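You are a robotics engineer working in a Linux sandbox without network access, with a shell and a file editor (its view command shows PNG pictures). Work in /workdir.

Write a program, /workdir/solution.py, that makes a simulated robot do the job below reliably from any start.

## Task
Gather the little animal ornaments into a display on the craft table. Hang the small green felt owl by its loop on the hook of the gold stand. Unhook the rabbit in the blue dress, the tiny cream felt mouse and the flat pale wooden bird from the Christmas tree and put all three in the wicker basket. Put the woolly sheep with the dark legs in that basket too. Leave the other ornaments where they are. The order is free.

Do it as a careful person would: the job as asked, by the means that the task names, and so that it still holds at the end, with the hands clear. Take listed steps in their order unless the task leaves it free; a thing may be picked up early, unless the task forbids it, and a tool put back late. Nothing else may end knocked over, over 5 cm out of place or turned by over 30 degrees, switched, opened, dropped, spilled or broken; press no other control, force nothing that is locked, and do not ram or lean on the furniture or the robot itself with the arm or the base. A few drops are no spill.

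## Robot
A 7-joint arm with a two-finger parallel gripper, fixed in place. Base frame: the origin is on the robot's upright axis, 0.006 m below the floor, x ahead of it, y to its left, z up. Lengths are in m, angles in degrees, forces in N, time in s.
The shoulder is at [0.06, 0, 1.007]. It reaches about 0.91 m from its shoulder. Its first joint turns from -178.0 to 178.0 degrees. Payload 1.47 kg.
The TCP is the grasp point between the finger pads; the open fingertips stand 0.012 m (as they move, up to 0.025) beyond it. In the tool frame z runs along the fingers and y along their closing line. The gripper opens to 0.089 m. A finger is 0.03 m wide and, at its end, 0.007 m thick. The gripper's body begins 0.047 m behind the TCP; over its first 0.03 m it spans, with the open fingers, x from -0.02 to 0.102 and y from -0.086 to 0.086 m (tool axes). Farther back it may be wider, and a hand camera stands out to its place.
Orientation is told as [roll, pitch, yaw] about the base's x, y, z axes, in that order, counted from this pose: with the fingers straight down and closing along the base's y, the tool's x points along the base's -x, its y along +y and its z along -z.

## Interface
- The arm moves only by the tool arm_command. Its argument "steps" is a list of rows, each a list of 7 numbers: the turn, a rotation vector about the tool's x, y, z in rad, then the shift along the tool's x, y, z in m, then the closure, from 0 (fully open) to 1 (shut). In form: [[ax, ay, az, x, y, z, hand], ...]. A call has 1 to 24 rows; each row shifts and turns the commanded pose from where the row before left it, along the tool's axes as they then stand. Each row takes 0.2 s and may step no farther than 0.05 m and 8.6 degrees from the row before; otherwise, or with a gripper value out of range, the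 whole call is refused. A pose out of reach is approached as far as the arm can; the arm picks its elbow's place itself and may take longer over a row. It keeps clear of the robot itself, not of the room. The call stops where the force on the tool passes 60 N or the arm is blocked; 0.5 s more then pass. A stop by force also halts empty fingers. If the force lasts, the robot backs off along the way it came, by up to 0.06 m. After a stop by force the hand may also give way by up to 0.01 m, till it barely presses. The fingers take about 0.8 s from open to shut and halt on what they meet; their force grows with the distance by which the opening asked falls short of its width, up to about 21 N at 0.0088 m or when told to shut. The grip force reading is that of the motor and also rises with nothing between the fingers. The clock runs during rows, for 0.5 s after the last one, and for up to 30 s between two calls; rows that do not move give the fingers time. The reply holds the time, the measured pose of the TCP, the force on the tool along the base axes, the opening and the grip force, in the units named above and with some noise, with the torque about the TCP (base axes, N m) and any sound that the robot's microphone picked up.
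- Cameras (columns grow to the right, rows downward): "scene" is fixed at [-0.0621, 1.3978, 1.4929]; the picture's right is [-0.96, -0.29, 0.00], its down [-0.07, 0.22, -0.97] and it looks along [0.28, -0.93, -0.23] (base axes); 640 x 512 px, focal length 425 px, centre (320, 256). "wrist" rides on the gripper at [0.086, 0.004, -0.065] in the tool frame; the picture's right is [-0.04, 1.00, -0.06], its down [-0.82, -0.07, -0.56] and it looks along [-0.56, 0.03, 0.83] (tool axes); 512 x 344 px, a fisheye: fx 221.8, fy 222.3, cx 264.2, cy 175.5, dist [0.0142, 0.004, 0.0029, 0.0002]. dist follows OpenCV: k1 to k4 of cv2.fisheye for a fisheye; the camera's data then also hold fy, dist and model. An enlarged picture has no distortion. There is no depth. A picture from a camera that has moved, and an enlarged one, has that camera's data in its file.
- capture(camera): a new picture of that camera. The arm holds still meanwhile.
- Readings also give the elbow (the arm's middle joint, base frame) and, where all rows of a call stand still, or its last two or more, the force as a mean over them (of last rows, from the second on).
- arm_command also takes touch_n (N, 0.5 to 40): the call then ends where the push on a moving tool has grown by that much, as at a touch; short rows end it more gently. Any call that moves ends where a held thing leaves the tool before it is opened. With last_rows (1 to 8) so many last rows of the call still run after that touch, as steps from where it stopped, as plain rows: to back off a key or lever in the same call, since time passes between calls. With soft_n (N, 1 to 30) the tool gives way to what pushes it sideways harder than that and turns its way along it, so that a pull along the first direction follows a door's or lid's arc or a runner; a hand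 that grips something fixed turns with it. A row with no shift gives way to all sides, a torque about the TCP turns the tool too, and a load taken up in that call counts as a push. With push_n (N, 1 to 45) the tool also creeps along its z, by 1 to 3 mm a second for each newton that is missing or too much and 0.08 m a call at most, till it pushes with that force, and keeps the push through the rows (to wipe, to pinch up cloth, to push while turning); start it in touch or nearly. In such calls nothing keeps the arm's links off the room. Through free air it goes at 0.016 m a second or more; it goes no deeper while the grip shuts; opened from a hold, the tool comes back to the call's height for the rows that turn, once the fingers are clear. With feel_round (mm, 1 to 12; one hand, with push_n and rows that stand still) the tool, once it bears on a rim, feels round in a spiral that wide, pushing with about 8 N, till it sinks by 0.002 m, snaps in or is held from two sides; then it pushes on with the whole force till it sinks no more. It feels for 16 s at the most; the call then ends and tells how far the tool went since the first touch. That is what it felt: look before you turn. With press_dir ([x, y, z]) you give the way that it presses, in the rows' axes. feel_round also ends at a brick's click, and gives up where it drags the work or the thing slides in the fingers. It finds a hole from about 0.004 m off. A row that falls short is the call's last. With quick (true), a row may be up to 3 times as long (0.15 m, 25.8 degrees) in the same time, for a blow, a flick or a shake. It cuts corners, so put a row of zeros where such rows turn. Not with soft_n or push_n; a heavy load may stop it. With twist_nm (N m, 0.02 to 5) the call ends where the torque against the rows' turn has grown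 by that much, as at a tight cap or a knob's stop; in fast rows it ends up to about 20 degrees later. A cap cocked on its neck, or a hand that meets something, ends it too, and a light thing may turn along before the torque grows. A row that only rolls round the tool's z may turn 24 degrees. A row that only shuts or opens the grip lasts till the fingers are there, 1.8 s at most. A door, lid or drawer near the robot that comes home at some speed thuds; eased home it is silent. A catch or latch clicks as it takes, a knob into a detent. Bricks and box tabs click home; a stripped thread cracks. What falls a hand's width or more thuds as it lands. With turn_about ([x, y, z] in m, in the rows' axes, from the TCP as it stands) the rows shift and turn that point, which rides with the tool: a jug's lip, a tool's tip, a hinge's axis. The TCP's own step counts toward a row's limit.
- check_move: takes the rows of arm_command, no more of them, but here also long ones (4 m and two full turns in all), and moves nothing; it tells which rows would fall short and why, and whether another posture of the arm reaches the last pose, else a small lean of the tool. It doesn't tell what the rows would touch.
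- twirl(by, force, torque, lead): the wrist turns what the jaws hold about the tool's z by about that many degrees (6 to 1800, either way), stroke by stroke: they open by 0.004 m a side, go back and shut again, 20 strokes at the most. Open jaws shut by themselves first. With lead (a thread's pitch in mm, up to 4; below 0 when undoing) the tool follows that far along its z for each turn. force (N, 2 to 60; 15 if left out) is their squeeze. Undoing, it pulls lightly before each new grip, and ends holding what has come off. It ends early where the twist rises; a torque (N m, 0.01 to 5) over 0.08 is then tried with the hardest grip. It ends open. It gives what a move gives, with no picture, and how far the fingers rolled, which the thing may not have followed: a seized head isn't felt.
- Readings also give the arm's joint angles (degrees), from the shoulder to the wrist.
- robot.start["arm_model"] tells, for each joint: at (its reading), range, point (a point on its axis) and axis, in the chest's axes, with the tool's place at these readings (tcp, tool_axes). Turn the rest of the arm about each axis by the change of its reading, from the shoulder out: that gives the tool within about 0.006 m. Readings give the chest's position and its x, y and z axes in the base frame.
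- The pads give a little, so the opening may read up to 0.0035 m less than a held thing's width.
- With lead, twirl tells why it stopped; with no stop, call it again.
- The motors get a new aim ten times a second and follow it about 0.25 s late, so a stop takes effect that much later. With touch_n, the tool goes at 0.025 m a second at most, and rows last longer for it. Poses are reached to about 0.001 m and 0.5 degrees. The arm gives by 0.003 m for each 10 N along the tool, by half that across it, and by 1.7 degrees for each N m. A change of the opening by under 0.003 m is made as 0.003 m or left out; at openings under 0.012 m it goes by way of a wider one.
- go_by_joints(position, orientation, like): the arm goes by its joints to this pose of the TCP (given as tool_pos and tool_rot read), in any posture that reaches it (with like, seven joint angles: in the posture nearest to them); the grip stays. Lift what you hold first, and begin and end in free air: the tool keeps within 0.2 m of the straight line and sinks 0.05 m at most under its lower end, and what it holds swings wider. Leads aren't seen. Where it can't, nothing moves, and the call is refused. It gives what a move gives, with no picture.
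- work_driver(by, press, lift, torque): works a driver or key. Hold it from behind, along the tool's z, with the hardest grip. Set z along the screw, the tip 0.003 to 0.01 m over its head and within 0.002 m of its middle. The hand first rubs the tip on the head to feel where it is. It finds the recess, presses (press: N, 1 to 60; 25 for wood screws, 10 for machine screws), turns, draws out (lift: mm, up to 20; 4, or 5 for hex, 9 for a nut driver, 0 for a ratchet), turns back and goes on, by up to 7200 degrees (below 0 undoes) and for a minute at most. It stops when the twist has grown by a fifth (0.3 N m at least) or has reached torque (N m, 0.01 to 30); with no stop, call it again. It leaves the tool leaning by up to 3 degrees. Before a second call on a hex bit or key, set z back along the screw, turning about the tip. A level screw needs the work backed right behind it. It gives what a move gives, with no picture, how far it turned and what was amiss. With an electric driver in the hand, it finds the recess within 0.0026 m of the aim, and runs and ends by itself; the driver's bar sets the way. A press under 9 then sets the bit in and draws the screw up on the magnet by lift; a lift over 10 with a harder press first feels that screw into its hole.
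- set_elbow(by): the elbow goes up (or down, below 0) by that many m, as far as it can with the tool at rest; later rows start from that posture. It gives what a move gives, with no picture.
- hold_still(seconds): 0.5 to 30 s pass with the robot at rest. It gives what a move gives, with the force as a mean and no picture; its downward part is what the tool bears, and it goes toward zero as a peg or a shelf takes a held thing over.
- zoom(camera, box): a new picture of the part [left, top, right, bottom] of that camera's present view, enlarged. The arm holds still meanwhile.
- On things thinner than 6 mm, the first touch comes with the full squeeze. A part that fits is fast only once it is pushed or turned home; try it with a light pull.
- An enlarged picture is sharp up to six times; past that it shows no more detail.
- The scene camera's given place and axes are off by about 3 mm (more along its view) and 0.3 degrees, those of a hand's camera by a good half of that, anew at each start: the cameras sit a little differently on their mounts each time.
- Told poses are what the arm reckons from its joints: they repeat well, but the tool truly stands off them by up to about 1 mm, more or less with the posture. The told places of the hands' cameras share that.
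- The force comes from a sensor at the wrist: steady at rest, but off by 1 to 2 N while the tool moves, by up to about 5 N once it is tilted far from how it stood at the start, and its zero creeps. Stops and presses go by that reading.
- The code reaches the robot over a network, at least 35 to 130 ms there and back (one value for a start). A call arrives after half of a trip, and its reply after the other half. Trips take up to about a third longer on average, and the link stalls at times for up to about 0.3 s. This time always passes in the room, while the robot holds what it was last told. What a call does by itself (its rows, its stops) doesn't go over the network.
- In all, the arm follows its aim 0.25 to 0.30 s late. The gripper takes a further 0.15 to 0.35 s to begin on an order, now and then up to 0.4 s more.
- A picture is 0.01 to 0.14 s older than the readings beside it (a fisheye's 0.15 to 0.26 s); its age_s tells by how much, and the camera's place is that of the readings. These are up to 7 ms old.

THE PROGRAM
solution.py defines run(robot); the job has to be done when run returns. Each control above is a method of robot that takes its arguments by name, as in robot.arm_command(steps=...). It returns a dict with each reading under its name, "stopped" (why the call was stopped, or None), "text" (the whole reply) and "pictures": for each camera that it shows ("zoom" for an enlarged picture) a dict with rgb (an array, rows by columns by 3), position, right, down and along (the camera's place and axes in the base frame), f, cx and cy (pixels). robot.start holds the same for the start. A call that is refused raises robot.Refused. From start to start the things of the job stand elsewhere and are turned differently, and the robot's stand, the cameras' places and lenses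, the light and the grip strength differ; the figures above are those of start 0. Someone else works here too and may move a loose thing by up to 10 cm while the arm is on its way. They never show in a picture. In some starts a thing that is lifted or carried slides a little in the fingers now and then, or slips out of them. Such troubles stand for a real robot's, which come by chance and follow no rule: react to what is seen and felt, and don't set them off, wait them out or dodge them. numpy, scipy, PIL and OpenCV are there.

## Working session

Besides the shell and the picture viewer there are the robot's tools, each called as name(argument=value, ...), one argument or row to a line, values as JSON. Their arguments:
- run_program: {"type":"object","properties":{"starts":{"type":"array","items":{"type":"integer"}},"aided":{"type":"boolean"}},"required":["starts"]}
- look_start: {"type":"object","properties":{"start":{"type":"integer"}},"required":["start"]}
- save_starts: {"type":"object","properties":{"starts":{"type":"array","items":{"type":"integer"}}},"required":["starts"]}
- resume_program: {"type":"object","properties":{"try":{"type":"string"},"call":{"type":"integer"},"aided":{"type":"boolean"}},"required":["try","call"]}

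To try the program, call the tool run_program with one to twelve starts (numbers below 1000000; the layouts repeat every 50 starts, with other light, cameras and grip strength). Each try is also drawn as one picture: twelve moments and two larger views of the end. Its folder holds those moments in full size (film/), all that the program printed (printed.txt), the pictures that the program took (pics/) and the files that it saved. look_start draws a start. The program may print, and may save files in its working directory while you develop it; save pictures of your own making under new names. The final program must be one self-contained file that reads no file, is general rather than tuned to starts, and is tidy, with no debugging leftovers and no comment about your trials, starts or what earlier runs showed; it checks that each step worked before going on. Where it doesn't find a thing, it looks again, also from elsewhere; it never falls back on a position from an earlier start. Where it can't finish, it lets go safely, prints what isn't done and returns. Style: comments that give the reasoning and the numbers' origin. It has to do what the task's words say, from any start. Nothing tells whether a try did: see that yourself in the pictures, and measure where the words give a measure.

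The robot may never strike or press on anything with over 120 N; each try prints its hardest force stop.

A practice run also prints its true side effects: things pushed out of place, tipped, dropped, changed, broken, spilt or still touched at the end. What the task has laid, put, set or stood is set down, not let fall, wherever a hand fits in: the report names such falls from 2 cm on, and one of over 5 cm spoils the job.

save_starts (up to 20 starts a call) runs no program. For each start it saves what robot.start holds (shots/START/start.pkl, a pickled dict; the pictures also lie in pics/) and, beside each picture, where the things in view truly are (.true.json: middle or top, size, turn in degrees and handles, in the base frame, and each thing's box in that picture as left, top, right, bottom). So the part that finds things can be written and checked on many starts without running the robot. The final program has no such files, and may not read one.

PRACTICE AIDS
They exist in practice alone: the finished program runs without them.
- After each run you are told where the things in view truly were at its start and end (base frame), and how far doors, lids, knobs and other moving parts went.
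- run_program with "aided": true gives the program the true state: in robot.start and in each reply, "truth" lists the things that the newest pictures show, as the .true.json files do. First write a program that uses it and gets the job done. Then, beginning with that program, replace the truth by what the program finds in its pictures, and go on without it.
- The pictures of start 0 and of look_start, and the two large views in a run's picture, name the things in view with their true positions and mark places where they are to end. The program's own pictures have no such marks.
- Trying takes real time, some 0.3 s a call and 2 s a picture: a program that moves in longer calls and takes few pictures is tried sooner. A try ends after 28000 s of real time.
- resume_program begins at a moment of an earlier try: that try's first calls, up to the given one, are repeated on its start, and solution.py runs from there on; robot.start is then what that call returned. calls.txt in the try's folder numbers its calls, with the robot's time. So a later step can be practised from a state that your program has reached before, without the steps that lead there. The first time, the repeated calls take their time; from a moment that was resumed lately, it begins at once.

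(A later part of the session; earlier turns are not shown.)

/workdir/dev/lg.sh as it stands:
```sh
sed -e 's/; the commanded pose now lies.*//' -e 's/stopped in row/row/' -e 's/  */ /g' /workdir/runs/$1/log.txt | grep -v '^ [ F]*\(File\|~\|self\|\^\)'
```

```bash
cd /workdir; ls; ls runs | tail -15; sh dev/lg.sh 041_start372
```

```text
build.sh
dev
dump.py
pics
runs
shots
solution.py
src
start0
038_start325
039_start307
040_start307
041_start352
041_start355
041_start357
041_start358
041_start360
041_start361
041_start366
041_start369
041_start371
041_start372
041_start373
041_start377
3 unwind:1099 t2 [0.343 0.062 1.227] [ 82 -40 -34 97 -24 116 -116] [ 0. 0. -0.1] 0.0888 0.2
4 unwind:1100 t5 [0.381 0.27 1.22 ] [ 69 -4 -27 78 -2 106 -28] [-0.1 0.1 0. ] 0.0888 0.0
5 to_table:1124 t6 [0.381 0.271 1.221] [ 67 -4 -25 79 -2 105 2] [ 0. -0.1 0. ] 0.0888 0.1
6 untwist:809 t8 [0.382 0.27 1.22 ] [ 54 -4 -13 79 -1 105 1] [-0.3 0.4 -0.1] 0.0888 0.1
7 get_bearings:1140 t9 [0.382 0.27 1.219] [ 53 -31 -8 115 -7 66 6] [-0.1 0.7 0.1] 0.0888 0.2
 FIT Lying foot/1 likeness=0.85 middle=[0.527 0.47 0.756] yaw=286.97 origin=[0.527 0.47 0.756]
 FIT Lying foot/1 likeness=0.42 middle=[0.255 0.512 0.756] yaw=300.51 origin=[0.255 0.512 0.756]
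9 to_table:1124 t11 [0.255 0.371 1.22 ] [ 61 -4 1 79 0 105 0] [0.3 0.4 0. ] 0.0888 0.1
10 untwist:809 t12 [0.256 0.371 1.22 ] [ 61 -4 1 79 0 105 0] [ 0.1 0.2 -0.1] 0.0888 0.1
11 survey_table:1156 t14 [0.164 0.459 1.25 ] [ 66 -19 8 101 4 69 -2] [-0.1 0.4 0.2] 0.0888 0.1
13 survey_table:1156 t16 [0.196 0.323 1.15 ] [ 64 -48 2 137 3 60 -3] [0. 0.2 0. ] 0.0888 0.1
15 survey_table:1156 t18 [0.348 0.371 1.25 ] [ 54 -19 -1 101 -1 69 1] [ 0. 0.5 -0.4] 0.0888 0.1
17 survey_table:1156 t20 [0.319 0.236 1.149] [ 49 -48 -4 137 -6 60 5] [ 0.2 0.4 -0.1] 0.0888 0.0
 FIT Lying basket/4 likeness=0.72 middle=[0.173 0.494 0.855] yaw=29.08 origin=[0.173 0.494 0.855]
 FIT Lying basket/4 likeness=0.72 middle=[0.173 0.493 0.854] yaw=209.57 origin=[0.173 0.493 0.854]
 FIT Lying foot/4 likeness=0.88 middle=[0.521 0.465 0.783] yaw=270.41 origin=[0.521 0.465 0.783]
 FIT Lying foot/4 likeness=0.45 middle=[0.266 0.512 0.78 ] yaw=-6.18 origin=[0.266 0.512 0.78 ]
19 look_at_basket:1202 t29 [0.128 0.457 1.017] [ 81 -10 -12 126 36 60 -30] [ 0.3 0.6 -0.4] 0.0888 0.1
 FIT Lying basket/1 likeness=0.71 middle=[0.169 0.493 0.846] yaw=28.0 origin=[0.169 0.493 0.846]
 FIT Lying basket/1 likeness=0.69 middle=[0.17 0.489 0.846] yaw=208.21 origin=[0.17 0.489 0.846]
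 FIT Lying sheep/4 likeness=0.71 middle=[0.332 0.233 0.777] yaw=318.87 origin=[0.345 0.218 0.777]
 FIT Lying sheep/4 likeness=0.49 middle=[0.386 0.343 0.776] yaw=226.82 origin=[0.371 0.33 0.776]
21 look_at_animal:1183 t34 [0.235 0.242 0.903] [ 51 -46 7 171 0 37 16] [0. 0.7 0.1] 0.0888 0.0
23 look_at_animal:1183 t35 [0.306 0.159 0.903] [ 39 -48 -10 172 -7 38 -5] [0. 0.3 0. ] 0.0888 0.0
 FIT Lying sheep/2 likeness=0.71 middle=[0.332 0.233 0.775] yaw=319.33 origin=[0.345 0.218 0.775]
 FIT Lying sheep/2 likeness=0.49 middle=[0.385 0.343 0.774] yaw=224.94 origin=[0.369 0.331 0.774]
 FIT Lying fit:sheep/2 likeness=0.71 middle=[0.332 0.233 0.775] yaw=319.78 origin=[0.345 0.218 0.775]
 FIT Lying fit:owl/2 likeness=0.64 middle=[0.336 0.233 0.774] yaw=221.57 origin=[0.317 0.216 0.774]
 FIT Loop lying_loop knot=[0.345 0.218 0.783] seen=[0.431 0.694]
 FIT Loop lying_loop knot=[0.32 0.23 0.779] seen=[0.211 0.177]
25 pick_up:1268 t39 [0.332 0.233 0.896] [ 25 -16 16 146 5 51 77] [-0.1 0.4 -0.4] 0.0781 0.1
 FIT Lying fit:sheep/1 likeness=0.67 middle=[0.333 0.234 0.775] yaw=320.3 origin=[0.347 0.219 0.775]
27 pick_up:1274 t43 [0.332 0.232 0.826] [ 24 -7 17 151 3 36 78] [-0.2 0.4 -0.3] 0.0781 0.1
28 pick_up:1276 t46 [0.331 0.233 0.779] [ 23 2 17 152 -1 26 82] [-0.2 0.1 1. ] 0.0781 0.8 row 11: TOUCH
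29 pick_up:1280 t47 [0.331 0.233 0.789] [ 23 -1 18 152 0 28 81] [ 0.1 0.3 -0.3] 0.0781 0.0
30 take:789 t49 [0.332 0.233 0.792] [ 23 -1 17 152 1 29 80] [-2.8 -2.8 8.4] 0.0304 22.8
31 take:790 t50 [0.332 0.233 0.792] [ 23 -1 18 152 0 29 81] [-2.6 -1.7 7.3] 0.0304 21.9
32 pick_up:1283 t52 [0.332 0.232 0.823] [ 24 -7 17 151 4 35 78] [ 0. 0.2 -0.3] 0.0301 21.9
33 pick_up:1283 t54 [0.332 0.233 0.896] [ 24 -16 17 145 5 51 77] [ 0.1 0.1 -0.4] 0.0301 21.3
34 lay_in_basket:1293 t56 [0.306 0.32 0.911] [ 33 -9 20 136 3 53 43] [ 0.1 0.3 -0.5] 0.0072 1.7 row 7: the held thing left the tool; the commanded pose is now the measured one
35 lay_in_basket:1293 t57 [0.306 0.32 0.911] [ 33 -9 20 136 3 53 43] [-0.2 0.4 -0.4] 0.0 20.3
PRINT The sheep: it slipped from the fingers.
36 lay_in_basket:1293 t61 [0.154 0.497 0.946] [ 53 -2 21 129 28 38 -64] [-0.2 0.5 0.1] 0.0 21.2
37 lay_in_basket:1295 t64 [0.156 0.497 0.897] [ 53 3 22 132 30 31 -67] [0. 0.3 0.4] 0.0 20.8
38 lay_in_basket:1297 t69 [0.155 0.498 0.799] [ 53 17 25 134 36 15 -76] [0.3 0.1 0.8] 0.0 19.7 row 22: TOUCH
39 lay_in_basket:1305 t70 [0.155 0.498 0.802] [ 53 17 25 134 35 15 -75] [0. 0.2 0. ] 0.0 21.0
40 lay_in_basket:1306 t71 [0.155 0.498 0.802] [ 53 17 25 134 35 15 -75] [-0.1 0.4 0. ] 0.02 0.1
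41 lay_in_basket:1306 t73 [0.155 0.498 0.802] [ 53 17 25 134 35 15 -75] [0.1 0.3 0. ] 0.0408 0.2
42 lay_in_basket:1306 t75 [0.155 0.498 0.802] [ 53 17 25 134 35 15 -75] [ 0. 0.3 -0.1] 0.0608 0.1
43 lay_in_basket:1312 t77 [0.156 0.496 0.896] [ 52 3 24 132 30 30 -67] [0. 0.5 0.2] 0.0608 0.0
44 lay_in_basket:1312 t79 [0.154 0.497 0.946] [ 51 -2 24 129 28 38 -64] [-0.1 0.5 0. ] 0.0608 0.1
45 lay_in_basket:1313 t81 [0.154 0.497 0.946] [ 51 -2 24 129 28 39 -64] [-0.1 0.2 -0.4] 0.0 18.6
46 look_at_basket:1202 t83 [0.125 0.457 1.022] [ 47 -11 19 125 41 64 -34] [ 0.2 0.6 -0.2] 0.0888 0.0
 FIT Lying basket/1 likeness=0.73 middle=[0.172 0.495 0.851] yaw=28.54 origin=[0.172 0.495 0.851]
 FIT Lying basket/1 likeness=0.73 middle=[0.172 0.495 0.851] yaw=208.53 origin=[0.172 0.495 0.851]
PRINT The sheep: it was not seen in the basket.
48 to_table:1124 t86 [0.255 0.372 1.221] [ 39 -4 22 79 1 105 -1] [ 0. 0.2 -0.1] 0.0888 0.1
49 untwist:809 t87 [0.256 0.372 1.22 ] [ 57 -4 5 78 0 105 0] [0. 0.2 0.1] 0.0888 0.0
50 to_table:1124 t88 [0.255 0.371 1.22 ] [ 57 -4 5 79 0 105 0] [0. 0.4 0.1] 0.0888 0.1
51 untwist:809 t88 [0.256 0.372 1.22 ] [ 57 -4 5 78 0 105 0] [-0.1 0.5 0. ] 0.0888 0.1
52 survey_table:1156 t91 [0.001 0.466 1.25 ] [ 74 -21 17 101 10 68 -7] [-0.3 0.4 -0.3] 0.0888 0.0
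54 survey_table:1156 t93 [0.077 0.349 1.15 ] [ 73 -48 9 137 11 62 -9] [-0.3 0.2 0.1] 0.0888 0.0
56 survey_table:1156 t94 [0.204 0.448 1.251] [ 62 -19 8 100 4 69 -3] [-0.4 0.5 0.5] 0.0888 0.1
58 survey_table:1156 t96 [0.224 0.31 1.149] [ 59 -48 2 137 3 60 -2] [-0.1 0.2 0. ] 0.0888 0.1
 FIT Lying basket/4 likeness=0.72 middle=[0.175 0.493 0.856] yaw=389.84 origin=[0.175 0.493 0.856]
 FIT Lying basket/4 likeness=0.68 middle=[0.175 0.49 0.857] yaw=214.09 origin=[0.175 0.49 0.857]
 FIT Lying foot/4 likeness=0.88 middle=[0.516 0.468 0.781] yaw=200.71 origin=[0.516 0.468 0.781]
 FIT Lying foot/4 likeness=0.82 middle=[0.517 0.478 0.771] yaw=178.96 origin=[0.517 0.478 0.771]
60 look_at_basket:1202 t102 [0.13 0.459 1.021] [ 78 -10 -9 125 36 60 -29] [0. 0.5 0. ] 0.0888 0.1
 FIT Lying basket/1 likeness=0.74 middle=[0.172 0.491 0.851] yaw=209.75 origin=[0.172 0.491 0.851]
 FIT Lying basket/1 likeness=0.74 middle=[0.171 0.495 0.851] yaw=27.74 origin=[0.171 0.495 0.851]
 FIT Lying sheep/4 likeness=0.7 middle=[0.345 0.304 0.781] yaw=345.21 origin=[0.364 0.297 0.781]
 FIT Lying sheep/4 likeness=0.48 middle=[0.382 0.345 0.788] yaw=221.83 origin=[0.365 0.334 0.788]
62 look_at_animal:1183 t106 [0.248 0.302 0.907] [ 54 -30 6 161 -1 31 13] [-0.1 0.3 -0.2] 0.0888 0.0
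64 look_at_animal:1183 t108 [0.328 0.227 0.909] [ 47 -32 -8 162 -4 32 -5] [-0.2 0.6 -0.2] 0.0888 0.1
 FIT Lying sheep/2 likeness=0.74 middle=[0.346 0.305 0.776] yaw=345.0 origin=[0.365 0.297 0.776]
 FIT Lying sheep/2 likeness=0.5 middle=[0.387 0.342 0.776] yaw=226.14 origin=[0.371 0.33 0.776]
 FIT Lying fit:sheep/2 likeness=0.74 middle=[0.346 0.304 0.776] yaw=343.39 origin=[0.364 0.296 0.776]
 FIT Lying fit:owl/2 likeness=0.66 middle=[0.35 0.306 0.775] yaw=247.0 origin=[0.34 0.283 0.775]
 FIT Loop lying_loop knot=[0.363 0.297 0.773] seen=[0.331 0.711]
 FIT Loop lying_loop knot=[0.344 0.321 0.771] seen=[0.25 0.208]
66 pick_up:1268 t111 [0.346 0.305 0.897] [ 37 -4 10 134 1 50 63] [-0.3 0.2 -0.5] 0.0781 0.0
 FIT Lying fit:sheep/1 likeness=0.71 middle=[0.346 0.305 0.776] yaw=345.13 origin=[0.365 0.297 0.776]
68 pick_up:1274 t115 [0.345 0.304 0.827] [ 37 4 10 139 0 38 64] [-0.3 0.3 -0.1] 0.0781 0.2
69 pick_up:1276 t118 [0.346 0.304 0.798] [ 37 8 10 140 -2 33 64] [-0.7 0.4 0.3] 0.0781 0.1 row 8: TOUCH
PRINT The sheep: the fingers did not meet the table where it was seen.
70 to_table:1117 t119 [0.345 0.304 0.828] [ 37 3 10 139 0 38 64] [0.1 0.3 0. ] 0.0781 0.0
71 to_table:1117 t121 [0.345 0.305 0.897] [ 36 -5 10 134 1 50 63] [-0.1 0.3 0. ] 0.0781 0.0
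72 to_table:1124 t123 [0.256 0.372 1.22 ] [ 46 -4 15 78 1 105 -1] [ 0.1 0.5 -0.3] 0.0781 0.0
73 untwist:809 t124 [0.256 0.372 1.22 ] [ 46 -4 15 78 1 105 0] [-0.1 0.4 -0.1] 0.0781 0.1
74 to_table:1124 t125 [0.256 0.371 1.22 ] [ 46 -4 15 79 1 105 -1] [ 0. 0.4 -0.1] 0.0781 0.0
75 untwist:809 t127 [0.256 0.371 1.22 ] [ 46 -4 15 79 1 105 -1] [-0.1 0.2 -0.1] 0.0781 0.1
76 survey_table:1156 t128 [0.101 0.469 1.25 ] [ 55 -21 22 100 12 70 -8] [-0.3 0.4 0.1] 0.0781 0.1
78 survey_table:1156 t130 [0.149 0.339 1.15 ] [ 56 -49 12 137 16 62 -13] [-0.5 0.4 0. ] 0.0781 0.0
80 survey_table:1156 t132 [0.294 0.408 1.25 ] [ 43 -20 13 101 6 69 -5] [0. 0.7 0. ] 0.0781 0.0
82 survey_table:1156 t134 [0.283 0.269 1.149] [ 40 -48 6 137 8 61 -7] [-0.4 0.6 0. ] 0.0781 0.1
 FIT Lying basket/4 likeness=0.71 middle=[0.174 0.495 0.854] yaw=208.88 origin=[0.174 0.495 0.854]
 FIT Lying basket/4 likeness=0.64 middle=[0.175 0.491 0.859] yaw=216.22 origin=[0.175 0.491 0.859]
 FIT Lying foot/4 likeness=0.89 middle=[0.517 0.466 0.786] yaw=17.64 origin=[0.517 0.466 0.786]
 FIT Lying foot/4 likeness=0.82 middle=[0.509 0.473 0.774] yaw=193.49 origin=[0.509 0.473 0.774]
84 look_at_basket:1202 t140 [0.132 0.46 1.021] [ 62 -10 5 125 38 62 -31] [-0.3 0.4 0.2] 0.0781 0.0
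 FIT Lying basket/1 likeness=0.73 middle=[0.172 0.493 0.851] yaw=389.51 origin=[0.172 0.493 0.851]
 FIT Lying basket/1 likeness=0.73 middle=[0.172 0.492 0.851] yaw=29.51 origin=[0.172 0.492 0.851]
 FIT Lying sheep/4 likeness=0.69 middle=[0.345 0.303 0.783] yaw=342.62 origin=[0.364 0.295 0.783]
 FIT Lying sheep/4 likeness=0.47 middle=[0.385 0.343 0.778] yaw=219.92 origin=[0.368 0.332 0.778]
86 look_at_animal:1183 t144 [0.249 0.301 0.908] [ 44 -31 17 161 9 31 6] [-0.7 0.1 -0.3] 0.0888 0.1
88 look_at_animal:1183 t146 [0.327 0.227 0.908] [ 38 -31 2 162 6 32 -12] [-0.4 0.6 0.1] 0.0888 0.1
 FIT Lying sheep/2 likeness=0.74 middle=[0.346 0.304 0.776] yaw=344.0 origin=[0.364 0.296 0.776]
 FIT Lying sheep/2 likeness=0.5 middle=[0.386 0.34 0.779] yaw=225.76 origin=[0.37 0.328 0.779]
 FIT Lying fit:sheep/2 likeness=0.74 middle=[0.346 0.304 0.775] yaw=343.99 origin=[0.364 0.296 0.775]
 FIT Lying fit:owl/2 likeness=0.67 middle=[0.35 0.306 0.773] yaw=247.61 origin=[0.34 0.283 0.773]
 FIT Loop lying_loop knot=[0.361 0.297 0.783] seen=[0.405 0.677]
 FIT Loop lying_loop knot=[0.341 0.319 0.778] seen=[0.164 0.227]
90 pick_up:1268 t149 [0.347 0.305 0.896] [ 24 -5 23 134 2 50 62] [ 0. -0.2 0. ] 0.0781 0.1
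 FIT Lying fit:sheep/1 likeness=0.71 middle=[0.346 0.305 0.775] yaw=345.09 origin=[0.365 0.297 0.775]
92 pick_up:1274 t153 [0.345 0.303 0.827] [ 24 3 23 139 -3 38 65] [-0.4 0.1 -0.1] 0.0781 0.1
93 pick_up:1276 t155 [0.345 0.302 0.797] [ 24 8 22 140 -6 33 68] [-0.2 0.4 0.1] 0.0781 0.1 row 8: TOUCH
PRINT The sheep: the fingers did not meet the table where it was seen.
94 to_table:1117 t156 [0.344 0.304 0.828] [ 24 4 23 139 -2 38 64] [-0.2 -0.1 -0.3] 0.0781 0.0
95 to_table:1117 t158 [0.347 0.305 0.895] [ 24 -5 23 134 2 50 62] [ 0.1 0.3 -0.2] 0.0781 0.0
96 to_table:1124 t161 [0.256 0.371 1.22 ] [ 35 -4 25 79 2 105 -2] [-0.1 0.2 -0.2] 0.0781 0.0
97 untwist:809 t162 [0.256 0.371 1.22 ] [ 52 -4 9 79 1 105 0] [-0.6 -0.2 -0.3] 0.0781 0.0
98 to_table:1124 t163 [0.256 0.371 1.22 ] [ 52 -4 9 78 0 105 0] [-0.4 0. 0.1] 0.0781 0.1
99 untwist:809 t164 [0.256 0.371 1.22 ] [ 52 -4 9 78 0 105 0] [-0.2 0. 0.1] 0.0781 0.0
100 survey_table:1156 t166 [0.165 0.458 1.251] [ 58 -20 14 101 8 69 -6] [0.1 0.4 0.1] 0.0781 0.0
102 survey_table:1156 t168 [0.195 0.322 1.149] [ 56 -48 7 137 9 61 -8] [-0.1 0.2 0.5] 0.0781 0.0
104 survey_table:1156 t170 [0.349 0.371 1.251] [ 45 -19 5 101 2 69 -2] [-0.1 0.2 -0.3] 0.0781 0.0
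106 survey_table:1156 t172 [0.319 0.235 1.15 ] [ 42 -48 0 137 0 60 0] [-0.4 0.2 -0.1] 0.0781 0.0
 FIT Lying basket/4 likeness=0.71 middle=[0.172 0.494 0.859] yaw=209.07 origin=[0.172 0.494 0.859]
 FIT Lying basket/4 likeness=0.7 middle=[0.175 0.493 0.861] yaw=209.4 origin=[0.175 0.493 0.861]
 FIT Lying foot/4 likeness=0.88 middle=[0.521 0.465 0.782] yaw=150.4 origin=[0.521 0.465 0.782]
 FIT Lying foot/4 likeness=0.47 middle=[0.264 0.51 0.783] yaw=23.89 origin=[0.264 0.51 0.783]
108 look_at_basket:1202 t178 [0.128 0.458 1.022] [ 69 -10 -1 125 37 61 -30] [0. 0.4 0.2] 0.0781 0.0
 FIT Lying basket/1 likeness=0.73 middle=[0.172 0.495 0.851] yaw=208.29 origin=[0.172 0.495 0.851]
 FIT Lying basket/1 likeness=0.73 middle=[0.171 0.494 0.851] yaw=27.71 origin=[0.171 0.494 0.851]
 FIT Lying sheep/4 likeness=0.69 middle=[0.346 0.304 0.772] yaw=342.29 origin=[0.364 0.296 0.772]
 FIT Lying sheep/4 likeness=0.5 middle=[0.385 0.343 0.779] yaw=225.11 origin=[0.37 0.331 0.779]
110 look_at_animal:1183 t183 [0.248 0.302 0.908] [ 49 -30 12 161 4 32 10] [0. 0.2 0.1] 0.0888 0.0
112 look_at_animal:1183 t184 [0.328 0.228 0.909] [ 42 -31 -3 162 1 32 -8] [-0.4 0.3 -0.1] 0.0888 0.1
 FIT Lying sheep/2 likeness=0.74 middle=[0.346 0.304 0.776] yaw=345.02 origin=[0.365 0.296 0.776]
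 FIT Lying sheep/2 likeness=0.5 middle=[0.389 0.339 0.78 ] yaw=229.51 origin=[0.378 0.322 0.78 ]
 FIT Lying fit:sheep/2 likeness=0.74 middle=[0.346 0.304 0.777] yaw=345.41 origin=[0.365 0.297 0.777]
 FIT Lying fit:owl/2 likeness=0.67 middle=[0.35 0.306 0.775] yaw=248.95 origin=[0.341 0.282 0.775]
 FIT Loop lying_loop knot=[0.363 0.297 0.777] seen=[0.33 0.671]
 FIT Loop lying_loop knot=[0.343 0.318 0.783] seen=[0.242 0.195]
114 pick_up:1268 t187 [0.346 0.305 0.898] [ 31 -5 16 134 2 51 60] [ 0. -0.2 0. ] 0.0781 0.1
 FIT Lying fit:sheep/1 likeness=0.71 middle=[0.347 0.305 0.777] yaw=345.05 origin=[0.365 0.298 0.777]
116 pick_up:1274 t191 [0.346 0.304 0.827] [ 31 3 16 139 -2 37 63] [-0.2 -0.1 0.3] 0.0781 0.0
117 pick_up:1276 t194 [0.347 0.304 0.797] [ 31 8 16 140 -4 32 64] [-0.2 0.1 -0.1] 0.0781 0.0 row 8: TOUCH
PRINT The sheep: the fingers did not meet the table where it was seen.
118 to_table:1117 t195 [0.345 0.303 0.827] [ 31 3 16 139 -2 37 63] [-0.2 0.2 -0.3] 0.0781 0.1
119 to_table:1117 t197 [0.346 0.305 0.897] [ 30 -4 16 134 2 51 60] [ 0. -0.1 -0.5] 0.0781 0.1
120 to_table:1124 t200 [0.256 0.373 1.22 ] [ 41 -4 20 78 1 105 -1] [0.2 0.1 0. ] 0.0781 0.0
121 untwist:809 t201 [0.256 0.371 1.22 ] [ 59 -4 3 78 0 105 0] [-0.2 -0.2 0.1] 0.0781 0.1
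122 to_table:1124 t202 [0.255 0.372 1.22 ] [ 59 -4 3 78 0 105 0] [-0.1 0.1 0.1] 0.0781 0.1
123 untwist:809 t203 [0.256 0.371 1.22 ] [ 59 -4 3 78 0 105 0] [-0.3 0. 0.1] 0.0781 0.1
124 survey_table:1156 t205 [0.001 0.466 1.251] [ 75 -21 17 101 9 68 -6] [-0.4 0.3 -0.3] 0.0781 0.1
126 survey_table:1156 t207 [0.078 0.35 1.15 ] [ 72 -48 9 137 12 62 -10] [-0.2 0.1 0.1] 0.0781 0.0
< truncated lines 184-392 >
...ddle=[0.385 0.338 0.788] yaw=310.32 origin=[0.401 0.319 0.788]
 FIT Lying owl/4 likeness=0.64 middle=[0.35 0.307 0.78 ] yaw=72.72 origin=[0.358 0.331 0.78 ]
330 look_at_animal:1183 t576 [0.288 0.338 0.909] [ 32 -20 27 152 11 29 4] [-0.2 0.3 0. ] 0.0888 0.0
332 look_at_animal:1183 t578 [0.367 0.263 0.908] [ 28 -19 13 152 12 29 -15] [-0.2 0.2 0.1] 0.0888 0.1
 FIT Lying owl/2 likeness=0.75 middle=[0.386 0.338 0.778] yaw=309.66 origin=[0.403 0.319 0.778]
 FIT Lying owl/2 likeness=0.67 middle=[0.349 0.307 0.775] yaw=244.94 origin=[0.339 0.284 0.775]
 FIT Lying fit:owl/2 likeness=0.75 middle=[0.387 0.338 0.778] yaw=308.92 origin=[0.403 0.318 0.778]
 FIT Lying fit:sheep/2 likeness=0.52 middle=[0.387 0.342 0.776] yaw=211.21 origin=[0.369 0.334 0.776]
 FIT Loop lying_loop knot=[0.403 0.318 0.777] seen=[0.41 0.506]
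 FIT Loop lying_loop knot=[0.371 0.358 0.771] seen=[0.211 0.058]
334 pick_up:1268 t582 [0.378 0.299 0.906] [ 19 -13 24 146 14 28 35] [-0.1 0.4 0.1] 0.0579 0.0
335 pick_up:1268 t584 [0.387 0.338 0.904] [ 14 5 33 123 -4 53 100] [-0.5 0.1 0.1] 0.0579 0.1
 FIT Lying fit:owl/1 likeness=0.71 middle=[0.391 0.336 0.778] yaw=311.57 origin=[0.407 0.317 0.778]
337 pick_up:1274 t587 [0.386 0.338 0.834] [ 16 13 31 127 -10 42 104] [-0.4 -0.1 0.1] 0.0579 0.0
338 pick_up:1276 t590 [0.386 0.339 0.805] [ 17 17 29 128 -13 38 107] [-0.1 0.3 0. ] 0.0579 0.1 row 8: TOUCH
PRINT The owl: the fingers did not meet the table where it was seen.
339 to_table:1117 t592 [0.386 0.337 0.834] [ 16 13 31 127 -10 42 104] [-0.2 0.2 0.3] 0.0579 0.0
340 to_table:1117 t594 [0.386 0.339 0.904] [ 15 5 32 123 -3 53 99] [-0.1 0.4 0.5] 0.0579 0.1
341 to_table:1124 t598 [0.256 0.372 1.219] [ 26 -4 34 78 2 105 -2] [-0.2 0.3 0.5] 0.0579 0.2
342 untwist:809 t599 [0.256 0.372 1.22 ] [ 56 -4 6 78 0 105 0] [-0.1 0.1 0.2] 0.0579 0.1
343 to_table:1124 t600 [0.256 0.371 1.22 ] [ 55 -4 6 79 0 105 0] [0.2 0.4 0.3] 0.0579 0.1
344 untwist:809 t601 [0.256 0.372 1.22 ] [ 55 -4 6 78 0 105 -1] [-0.1 0.2 0.2] 0.0579 0.0
345 survey_table:1156 t602 [0.165 0.458 1.25 ] [ 66 -19 8 101 4 68 -2] [-0.5 0.3 0.6] 0.0579 0.0
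347 survey_table:1156 t604 [0.196 0.323 1.148] [ 63 -48 3 138 4 60 -3] [-0.1 0.5 0.5] 0.0579 0.0
349 survey_table:1156 t607 [0.347 0.372 1.251] [ 53 -19 -1 101 0 69 0] [-0.1 0.3 0.4] 0.0579 0.0
351 survey_table:1156 t610 [0.319 0.235 1.15 ] [ 48 -48 -4 137 -5 61 4] [-0.3 0.5 0.3] 0.0579 0.1
 FIT Lying basket/4 likeness=0.66 middle=[0.173 0.494 0.859] yaw=209.79 origin=[0.173 0.494 0.859]
 FIT Lying basket/4 likeness=0.66 middle=[0.174 0.495 0.855] yaw=28.99 origin=[0.174 0.495 0.855]
 FIT Lying foot/4 likeness=0.88 middle=[0.52 0.465 0.786] yaw=195.97 origin=[0.52 0.465 0.786]
 FIT Lying foot/4 likeness=0.82 middle=[0.517 0.478 0.771] yaw=178.96 origin=[0.517 0.478 0.771]
353 look_at_stand:1219 t616 [0.405 0.289 1.115] [ 55 -38 -16 148 -3 19 -9] [-0.1 0.5 0.6] 0.0579 0.0
355 look_at_stand:1219 t617 [0.338 0.353 1.165] [ 43 -38 10 141 -8 28 19] [0. 0.7 0.6] 0.0579 0.1
357 look_at_stand:1219 t619 [0.274 0.417 1.114] [ 29 -36 36 139 -14 29 46] [-0.2 0.8 0.5] 0.0579 0.1
 FIT Stand score=0.79 foot=[0.522 0.471 0.764] yaw=121.27 out=[-0.519 0.855 0. ] tip=[0.482 0.536 1.07 ] bend=[0.488 0.527 1.062]
 FIT Lying owl/4 likeness=0.72 middle=[0.386 0.339 0.779] yaw=309.0 origin=[0.402 0.319 0.779]
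 FIT Lying owl/4 likeness=0.67 middle=[0.348 0.304 0.775] yaw=74.96 origin=[0.354 0.329 0.775]
360 look_at_animal:1183 t623 [0.288 0.338 0.908] [ 45 -18 12 152 0 28 11] [0.1 0.1 0.1] 0.0888 0.0
362 look_at_animal:1183 t625 [0.368 0.261 0.909] [ 41 -19 -2 152 3 29 -8] [0.2 0.6 0.4] 0.0888 0.0
 FIT Lying owl/2 likeness=0.75 middle=[0.387 0.338 0.779] yaw=309.21 origin=[0.403 0.319 0.779]
 FIT Lying owl/2 likeness=0.67 middle=[0.348 0.304 0.776] yaw=250.27 origin=[0.34 0.28 0.776]
 FIT Lying fit:owl/2 likeness=0.75 middle=[0.387 0.338 0.778] yaw=308.9 origin=[0.403 0.318 0.778]
 FIT Lying fit:sheep/2 likeness=0.51 middle=[0.387 0.343 0.777] yaw=211.47 origin=[0.369 0.335 0.777]
 FIT Loop lying_loop knot=[0.403 0.319 0.773] seen=[0.376 0.502]
 FIT Loop lying_loop knot=[0.367 0.354 0.77 ] seen=[0.205 0.077]
364 pick_up:1268 t628 [0.378 0.3 0.907] [ 34 -12 9 146 8 28 39] [0. 0.4 0.5] 0.0579 0.0
365 pick_up:1268 t630 [0.387 0.338 0.904] [ 30 4 16 123 -2 53 98] [0.3 0.3 0.3] 0.0579 0.0
 FIT Lying fit:owl/1 likeness=0.72 middle=[0.391 0.336 0.778] yaw=311.38 origin=[0.408 0.317 0.778]
367 pick_up:1274 t634 [0.386 0.339 0.834] [ 31 12 15 127 -5 42 101] [0. 0.3 0.3] 0.0579 0.2
368 pick_up:1276 t636 [0.387 0.339 0.8 ] [ 32 16 14 128 -7 37 102] [0.3 0.6 0.2] 0.0579 0.0 row 9: TOUCH
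PRINT The owl: the fingers did not meet the table where it was seen.
369 to_table:1117 t638 [0.386 0.338 0.834] [ 31 11 15 127 -5 42 101] [0.1 0.3 0.1] 0.0579 0.1
370 to_table:1117 t640 [0.388 0.338 0.903] [ 30 5 16 123 -2 53 98] [0.2 0.2 0.3] 0.0579 0.0
371 to_table:1124 t644 [0.256 0.371 1.219] [ 40 -4 21 79 1 105 -1] [0. 0.4 0.1] 0.0579 0.0
372 untwist:809 t645 [0.257 0.372 1.22 ] [ 57 -4 4 79 0 105 0] [0.1 0.4 0.4] 0.0579 0.1
373 to_table:1124 t646 [0.255 0.371 1.22 ] [ 57 -4 5 79 0 105 0] [0.1 0.2 0.4] 0.0579 0.1
374 untwist:809 t647 [0.256 0.372 1.219] [ 57 -4 5 79 0 105 0] [0. 0.2 0.3] 0.0579 0.0
375 survey_table:1156 t649 [0.001 0.465 1.251] [ 74 -21 17 101 10 69 -7] [-0.5 0.6 0.3] 0.0579 0.1
377 survey_table:1156 t652 [0.078 0.35 1.151] [ 73 -48 9 136 11 62 -10] [0. 0.4 0.3] 0.0579 0.1
379 survey_table:1156 t655 [0.203 0.448 1.25 ] [ 62 -20 8 101 4 68 -3] [-0.3 0.4 0. ] 0.0579 0.2
381 survey_table:1156 t657 [0.223 0.309 1.15 ] [ 59 -48 2 137 3 61 -3] [-0.2 0.7 0.1] 0.0579 0.1
 FIT Lying basket/4 likeness=0.67 middle=[0.174 0.494 0.857] yaw=29.6 origin=[0.174 0.494 0.857]
 FIT Lying basket/4 likeness=0.67 middle=[0.173 0.495 0.856] yaw=209.07 origin=[0.173 0.495 0.856]
 FIT Lying foot/4 likeness=0.87 middle=[0.516 0.468 0.778] yaw=172.26 origin=[0.516 0.468 0.778]
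 FIT Lying foot/4 likeness=0.47 middle=[0.219 0.461 0.785] yaw=314.93 origin=[0.219 0.461 0.785]
383 look_at_stand:1219 t663 [0.401 0.291 1.115] [ 52 -38 -12 149 2 19 -12] [-0.4 0.8 0. ] 0.0579 0.1
385 look_at_stand:1219 t665 [0.335 0.354 1.165] [ 40 -39 12 141 -5 28 16] [-0.5 0.5 0.4] 0.0579 0.0
387 look_at_stand:1219 t667 [0.271 0.419 1.114] [ 26 -37 39 140 -10 28 43] [-0.3 0.9 0.3] 0.0579 0.1
 FIT Stand score=0.8 foot=[0.524 0.471 0.763] yaw=121.47 out=[-0.522 0.853 0. ] tip=[0.484 0.536 1.069] bend=[0.49 0.527 1.061]
 FIT Lying owl/4 likeness=0.72 middle=[0.383 0.341 0.787] yaw=310.55 origin=[0.399 0.321 0.787]
 FIT Lying owl/4 likeness=0.66 middle=[0.347 0.303 0.783] yaw=446.34 origin=[0.349 0.328 0.783]
390 look_at_animal:1183 t671 [0.285 0.34 0.909] [ 42 -19 16 152 3 29 9] [-0.2 0.2 0.1] 0.0888 0.0
392 look_at_animal:1183 t673 [0.365 0.265 0.908] [ 39 -19 2 153 6 28 -11] [-0.3 0.6 0.3] 0.0888 0.1
 FIT Lying owl/2 likeness=0.75 middle=[0.386 0.338 0.778] yaw=309.95 origin=[0.403 0.319 0.778]
 FIT Lying owl/2 likeness=0.67 middle=[0.348 0.304 0.775] yaw=252.49 origin=[0.34 0.279 0.775]
 FIT Lying fit:owl/2 likeness=0.75 middle=[0.386 0.338 0.778] yaw=309.88 origin=[0.403 0.319 0.778]
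 FIT Lying fit:sheep/2 likeness=0.52 middle=[0.387 0.342 0.777] yaw=212.18 origin=[0.369 0.334 0.777]
 FIT Loop lying_loop knot=[0.403 0.318 0.776] seen=[0.397 0.491]
 FIT Loop lying_loop knot=[0.371 0.358 0.771] seen=[0.205 0.061]
394 pick_up:1268 t677 [0.376 0.301 0.906] [ 31 -12 12 147 9 28 37] [-0.3 0.4 0.1] 0.0579 0.1
395 pick_up:1268 t679 [0.386 0.338 0.904] [ 27 4 19 123 -2 53 98] [0.1 0.1 0. ] 0.0579 0.0
 FIT Lying fit:owl/1 likeness=0.72 middle=[0.391 0.336 0.778] yaw=311.21 origin=[0.407 0.317 0.778]
397 pick_up:1274 t683 [0.385 0.339 0.834] [ 28 12 19 127 -5 42 100] [-0.2 0.4 0.1] 0.0579 0.0
398 pick_up:1276 t686 [0.385 0.339 0.8 ] [ 28 16 18 128 -7 37 101] [-0.1 0.8 0.4] 0.0579 0.1 row 9: TOUCH
PRINT The owl: the fingers did not meet the table where it was seen.
399 to_table:1117 t687 [0.385 0.339 0.834] [ 28 12 18 127 -5 42 100] [0.2 0. 0. ] 0.0579 0.0
400 to_table:1117 t689 [0.387 0.338 0.905] [ 27 5 19 122 -2 54 98] [0.1 0.2 0.1] 0.0579 0.0
401 to_table:1124 t692 [0.254 0.372 1.219] [ 37 -4 23 79 2 105 -2] [-0.1 0.7 -0.1] 0.0579 0.1
402 untwist:809 t694 [0.256 0.371 1.22 ] [ 54 -4 8 79 0 105 0] [-0.1 0.4 -0.1] 0.0579 0.0
403 to_table:1124 t694 [0.255 0.372 1.22 ] [ 54 -4 8 78 0 105 0] [0.2 0.3 0.3] 0.0579 0.0
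404 untwist:809 t695 [0.256 0.371 1.22 ] [ 54 -4 8 78 0 105 0] [0.1 0.2 0.1] 0.0579 0.2
405 survey_table:1156 t697 [0.099 0.468 1.25 ] [ 68 -20 12 102 7 68 -5] [ 0.1 0.7 -0.1] 0.0579 0.1
407 survey_table:1156 t699 [0.15 0.338 1.151] [ 67 -48 5 137 7 61 -6] [-0.1 0.3 0.1] 0.0579 0.0
409 survey_table:1156 t701 [0.294 0.409 1.249] [ 56 -19 3 101 2 69 -1] [-0.2 0.9 0.2] 0.0579 0.1
411 survey_table:1156 t703 [0.283 0.269 1.149] [ 52 -48 -1 137 -2 60 2] [-0.3 0.5 0.4] 0.0579 0.1
 FIT Lying basket/4 likeness=0.64 middle=[0.176 0.492 0.859] yaw=206.71 origin=[0.176 0.492 0.859]
 FIT Lying basket/4 likeness=0.64 middle=[0.173 0.497 0.851] yaw=209.93 origin=[0.173 0.497 0.851]
 FIT Lying foot/4 likeness=0.88 middle=[0.517 0.467 0.785] yaw=324.66 origin=[0.517 0.467 0.785]
 FIT Lying foot/4 likeness=0.83 middle=[0.517 0.478 0.771] yaw=358.96 origin=[0.517 0.478 0.771]
413 look_at_stand:1219 t708 [0.402 0.29 1.114] [ 55 -38 -16 148 -2 20 -10] [0.1 0.1 0.4] 0.0579 0.0
415 look_at_stand:1219 t710 [0.335 0.355 1.165] [ 41 -38 12 141 -6 28 18] [-0.4 0.6 0.1] 0.0579 0.0
417 look_at_stand:1219 t712 [0.272 0.418 1.115] [ 28 -37 38 140 -12 29 45] [-0.2 0.3 0.7] 0.0579 0.0
 FIT Stand score=0.8 foot=[0.524 0.471 0.763] yaw=120.92 out=[-0.514 0.858 0. ] tip=[0.485 0.537 1.069] bend=[0.49 0.528 1.061]
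 FIT Lying owl/4 likeness=0.72 middle=[0.384 0.339 0.785] yaw=308.72 origin=[0.4 0.319 0.785]
 FIT Lying owl/4 likeness=0.67 middle=[0.348 0.302 0.779] yaw=78.48 origin=[0.353 0.327 0.779]
420 look_at_animal:1183 t716 [0.288 0.339 0.909] [ 44 -18 13 152 2 28 10] [ 0. 0.6 -0.1] 0.0888 0.1
422 look_at_animal:1183 t718 [0.365 0.264 0.909] [ 40 -19 0 153 4 28 -10] [-0.2 0.5 0.1] 0.0888 0.0
 FIT Lying owl/2 likeness=0.76 middle=[0.386 0.338 0.778] yaw=309.81 origin=[0.403 0.319 0.778]
 FIT Lying owl/2 likeness=0.67 middle=[0.347 0.303 0.774] yaw=245.76 origin=[0.337 0.28 0.774]
 FIT Lying fit:owl/2 likeness=0.75 middle=[0.387 0.338 0.779] yaw=310.02 origin=[0.403 0.318 0.779]
 FIT Lying fit:sheep/2 likeness=0.52 middle=[0.385 0.342 0.777] yaw=224.59 origin=[0.369 0.33 0.777]
 FIT Loop lying_loop knot=[0.403 0.318 0.775] seen=[0.389 0.486]
 FIT Loop lying_loop knot=[0.37 0.358 0.772] seen=[0.206 0.062]
424 pick_up:1268 t721 [0.377 0.3 0.907] [ 33 -12 10 147 8 28 38] [0. 0.3 0.1] 0.0579 0.1
425 pick_up:1268 t724 [0.386 0.338 0.905] [ 28 4 18 123 -2 53 97] [-0.2 0.2 0.1] 0.0579 0.1
 FIT Lying fit:owl/1 likeness=0.72 middle=[0.391 0.336 0.779] yaw=308.55 origin=[0.407 0.316 0.779]
427 pick_up:1274 t728 [0.386 0.337 0.834] [ 29 11 17 128 -5 42 100] [-0.2 0.5 0.1] 0.0579 0.0
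428 pick_up:1276 t730 [0.386 0.339 0.8 ] [ 30 16 16 128 -8 37 102] [0.1 0.3 0.1] 0.0579 0.0 row 9: TOUCH
PRINT The owl: the fingers did not meet the table where it was seen.
429 to_table:1117 t732 [0.386 0.336 0.834] [ 29 11 17 128 -5 41 100] [-0.3 0.6 -0.3] 0.0579 0.0
430 to_table:1117 t734 [0.386 0.338 0.905] [ 29 4 18 123 -2 53 97] [-0.1 0.2 -0.1] 0.0579 0.1
431 to_table:1124 t737 [0.258 0.371 1.219] [ 38 -4 22 79 2 105 -1] [ 0.2 0.4 -0.7] 0.0579 0.0
432 untwist:809 t738 [0.256 0.371 1.22 ] [ 56 -4 6 78 0 105 0] [-0.1 0.4 0. ] 0.0579 0.0
433 to_table:1124 t739 [0.256 0.371 1.22 ] [ 56 -4 6 78 0 105 0] [-0.1 0.3 0. ] 0.0579 0.1
434 untwist:809 t740 [0.256 0.371 1.22 ] [ 56 -4 6 78 0 105 0] [ 0. 0.3 -0.1] 0.0579 0.1
435 survey_table:1156 t742 [0.164 0.458 1.25 ] [ 66 -20 9 101 4 68 -3] [ 0.5 0.7 -0.1] 0.0579 0.0
437 survey_table:1156 t744 [0.196 0.323 1.149] [ 63 -48 3 137 4 61 -3] [0. 0.5 0.2] 0.0579 0.0
439 survey_table:1156 t746 [0.348 0.372 1.251] [ 53 -20 -1 101 0 68 0] [ 0.1 0.8 -0.1] 0.0579 0.1
441 survey_table:1156 t748 [0.318 0.234 1.151] [ 48 -48 -4 137 -5 61 4] [-0.2 0.8 0.1] 0.0579 0.1
 FIT Lying basket/4 likeness=0.66 middle=[0.173 0.494 0.859] yaw=209.86 origin=[0.173 0.494 0.859]
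 FIT Lying basket/4 likeness=0.66 middle=[0.174 0.493 0.86 ] yaw=27.55 origin=[0.174 0.493 0.86 ]
 FIT Lying foot/4 likeness=0.88 middle=[0.511 0.468 0.786] yaw=273.29 origin=[0.511 0.468 0.786]
 FIT Lying foot/4 likeness=0.51 middle=[0.224 0.473 0.786] yaw=266.3 origin=[0.224 0.473 0.786]
443 look_at_stand:1219 t753 [0.397 0.291 1.115] [ 55 -39 -15 149 -3 20 -9] [ 0.2 0.8 -0.4] 0.0579 0.1
445 look_at_stand:1219 t754 [0.33 0.355 1.165] [ 44 -39 10 141 -8 28 19] [-0.2 0.6 0.3] 0.0579 0.0
447 look_at_stand:1219 t756 [0.266 0.417 1.114] [ 30 -37 36 140 -14 29 46] [ 0.1 0.4 -0.4] 0.0579 0.0
 FIT Stand score=0.79 foot=[0.523 0.471 0.763] yaw=121.54 out=[-0.523 0.852 0. ] tip=[0.484 0.536 1.069] bend=[0.489 0.527 1.061]
 FIT Lying owl/4 likeness=0.73 middle=[0.385 0.338 0.782] yaw=307.65 origin=[0.401 0.318 0.782]
 FIT Lying owl/4 likeness=0.67 middle=[0.348 0.302 0.777] yaw=78.54 origin=[0.353 0.327 0.777]
450 look_at_animal:1183 t760 [0.287 0.337 0.908] [ 46 -18 12 152 0 28 11] [ 0.2 0.5 -0.3] 0.0888 0.1
452 look_at_animal:1183 t762 [0.368 0.261 0.908] [ 42 -19 -2 153 3 28 -9] [0. 0.4 0.3] 0.0888 0.1
 FIT Lying owl/2 likeness=0.75 middle=[0.386 0.338 0.779] yaw=309.37 origin=[0.402 0.318 0.779]
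 FIT Lying owl/2 likeness=0.67 middle=[0.347 0.303 0.777] yaw=252.42 origin=[0.34 0.279 0.777]
 FIT Lying fit:owl/2 likeness=0.75 middle=[0.386 0.338 0.779] yaw=310.38 origin=[0.403 0.319 0.779]
 FIT Lying fit:sheep/2 likeness=0.52 middle=[0.386 0.343 0.778] yaw=212.15 origin=[0.368 0.334 0.778]
 FIT Loop lying_loop knot=[0.402 0.318 0.775] seen=[0.39 0.491]
 FIT Loop lying_loop knot=[0.371 0.357 0.778] seen=[0.13 0.067]
454 pick_up:1268 t765 [0.378 0.3 0.907] [ 35 -12 8 146 8 28 38] [0.2 0.8 0.4] 0.0579 0.1
455 pick_up:1268 t767 [0.386 0.338 0.905] [ 30 4 16 123 -2 53 97] [ 0.4 0.4 -0.1] 0.0579 0.0
 FIT Lying fit:owl/1 likeness=0.72 middle=[0.391 0.336 0.779] yaw=310.84 origin=[0.408 0.317 0.779]
457 pick_up:1274 t771 [0.386 0.338 0.834] [ 31 11 15 127 -4 42 99] [-0.3 0.4 -0.1] 0.0579 0.1
458 pick_up:1276 t773 [0.386 0.339 0.8 ] [ 32 16 14 128 -6 37 100] [-0.1 0.5 0. ] 0.0579 0.1 row 9: TOUCH
PRINT The owl: the fingers did not meet the table where it was seen.
459 to_table:1117 t774 [0.385 0.337 0.833] [ 31 11 15 128 -4 42 98] [ 0.3 0.7 -0.2] 0.0579 0.0
460 to_table:1117 t777 [0.387 0.34 0.906] [ 31 4 16 122 -2 53 97] [ 0. 0.8 -0.1] 0.0579 0.1
461 to_table:1124 t780 [0.257 0.371 1.22 ] [ 40 -4 21 78 2 105 -1] [-0.1 0.3 -0.1] 0.0579 0.0
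462 untwist:809 t782 [0.256 0.371 1.219] [ 54 -4 7 79 1 105 0] [-0.1 0.5 0.1] 0.0579 0.1
463 to_table:1124 t782 [0.256 0.371 1.221] [ 54 -4 7 78 0 105 0] [-0.3 0.7 0.2] 0.0579 0.0
464 untwist:809 t783 [0.256 0.371 1.219] [ 54 -4 7 79 0 105 0] [-0.3 0.6 0.3] 0.0579 0.0
PRINT Not done: the sheep, the owl.
```

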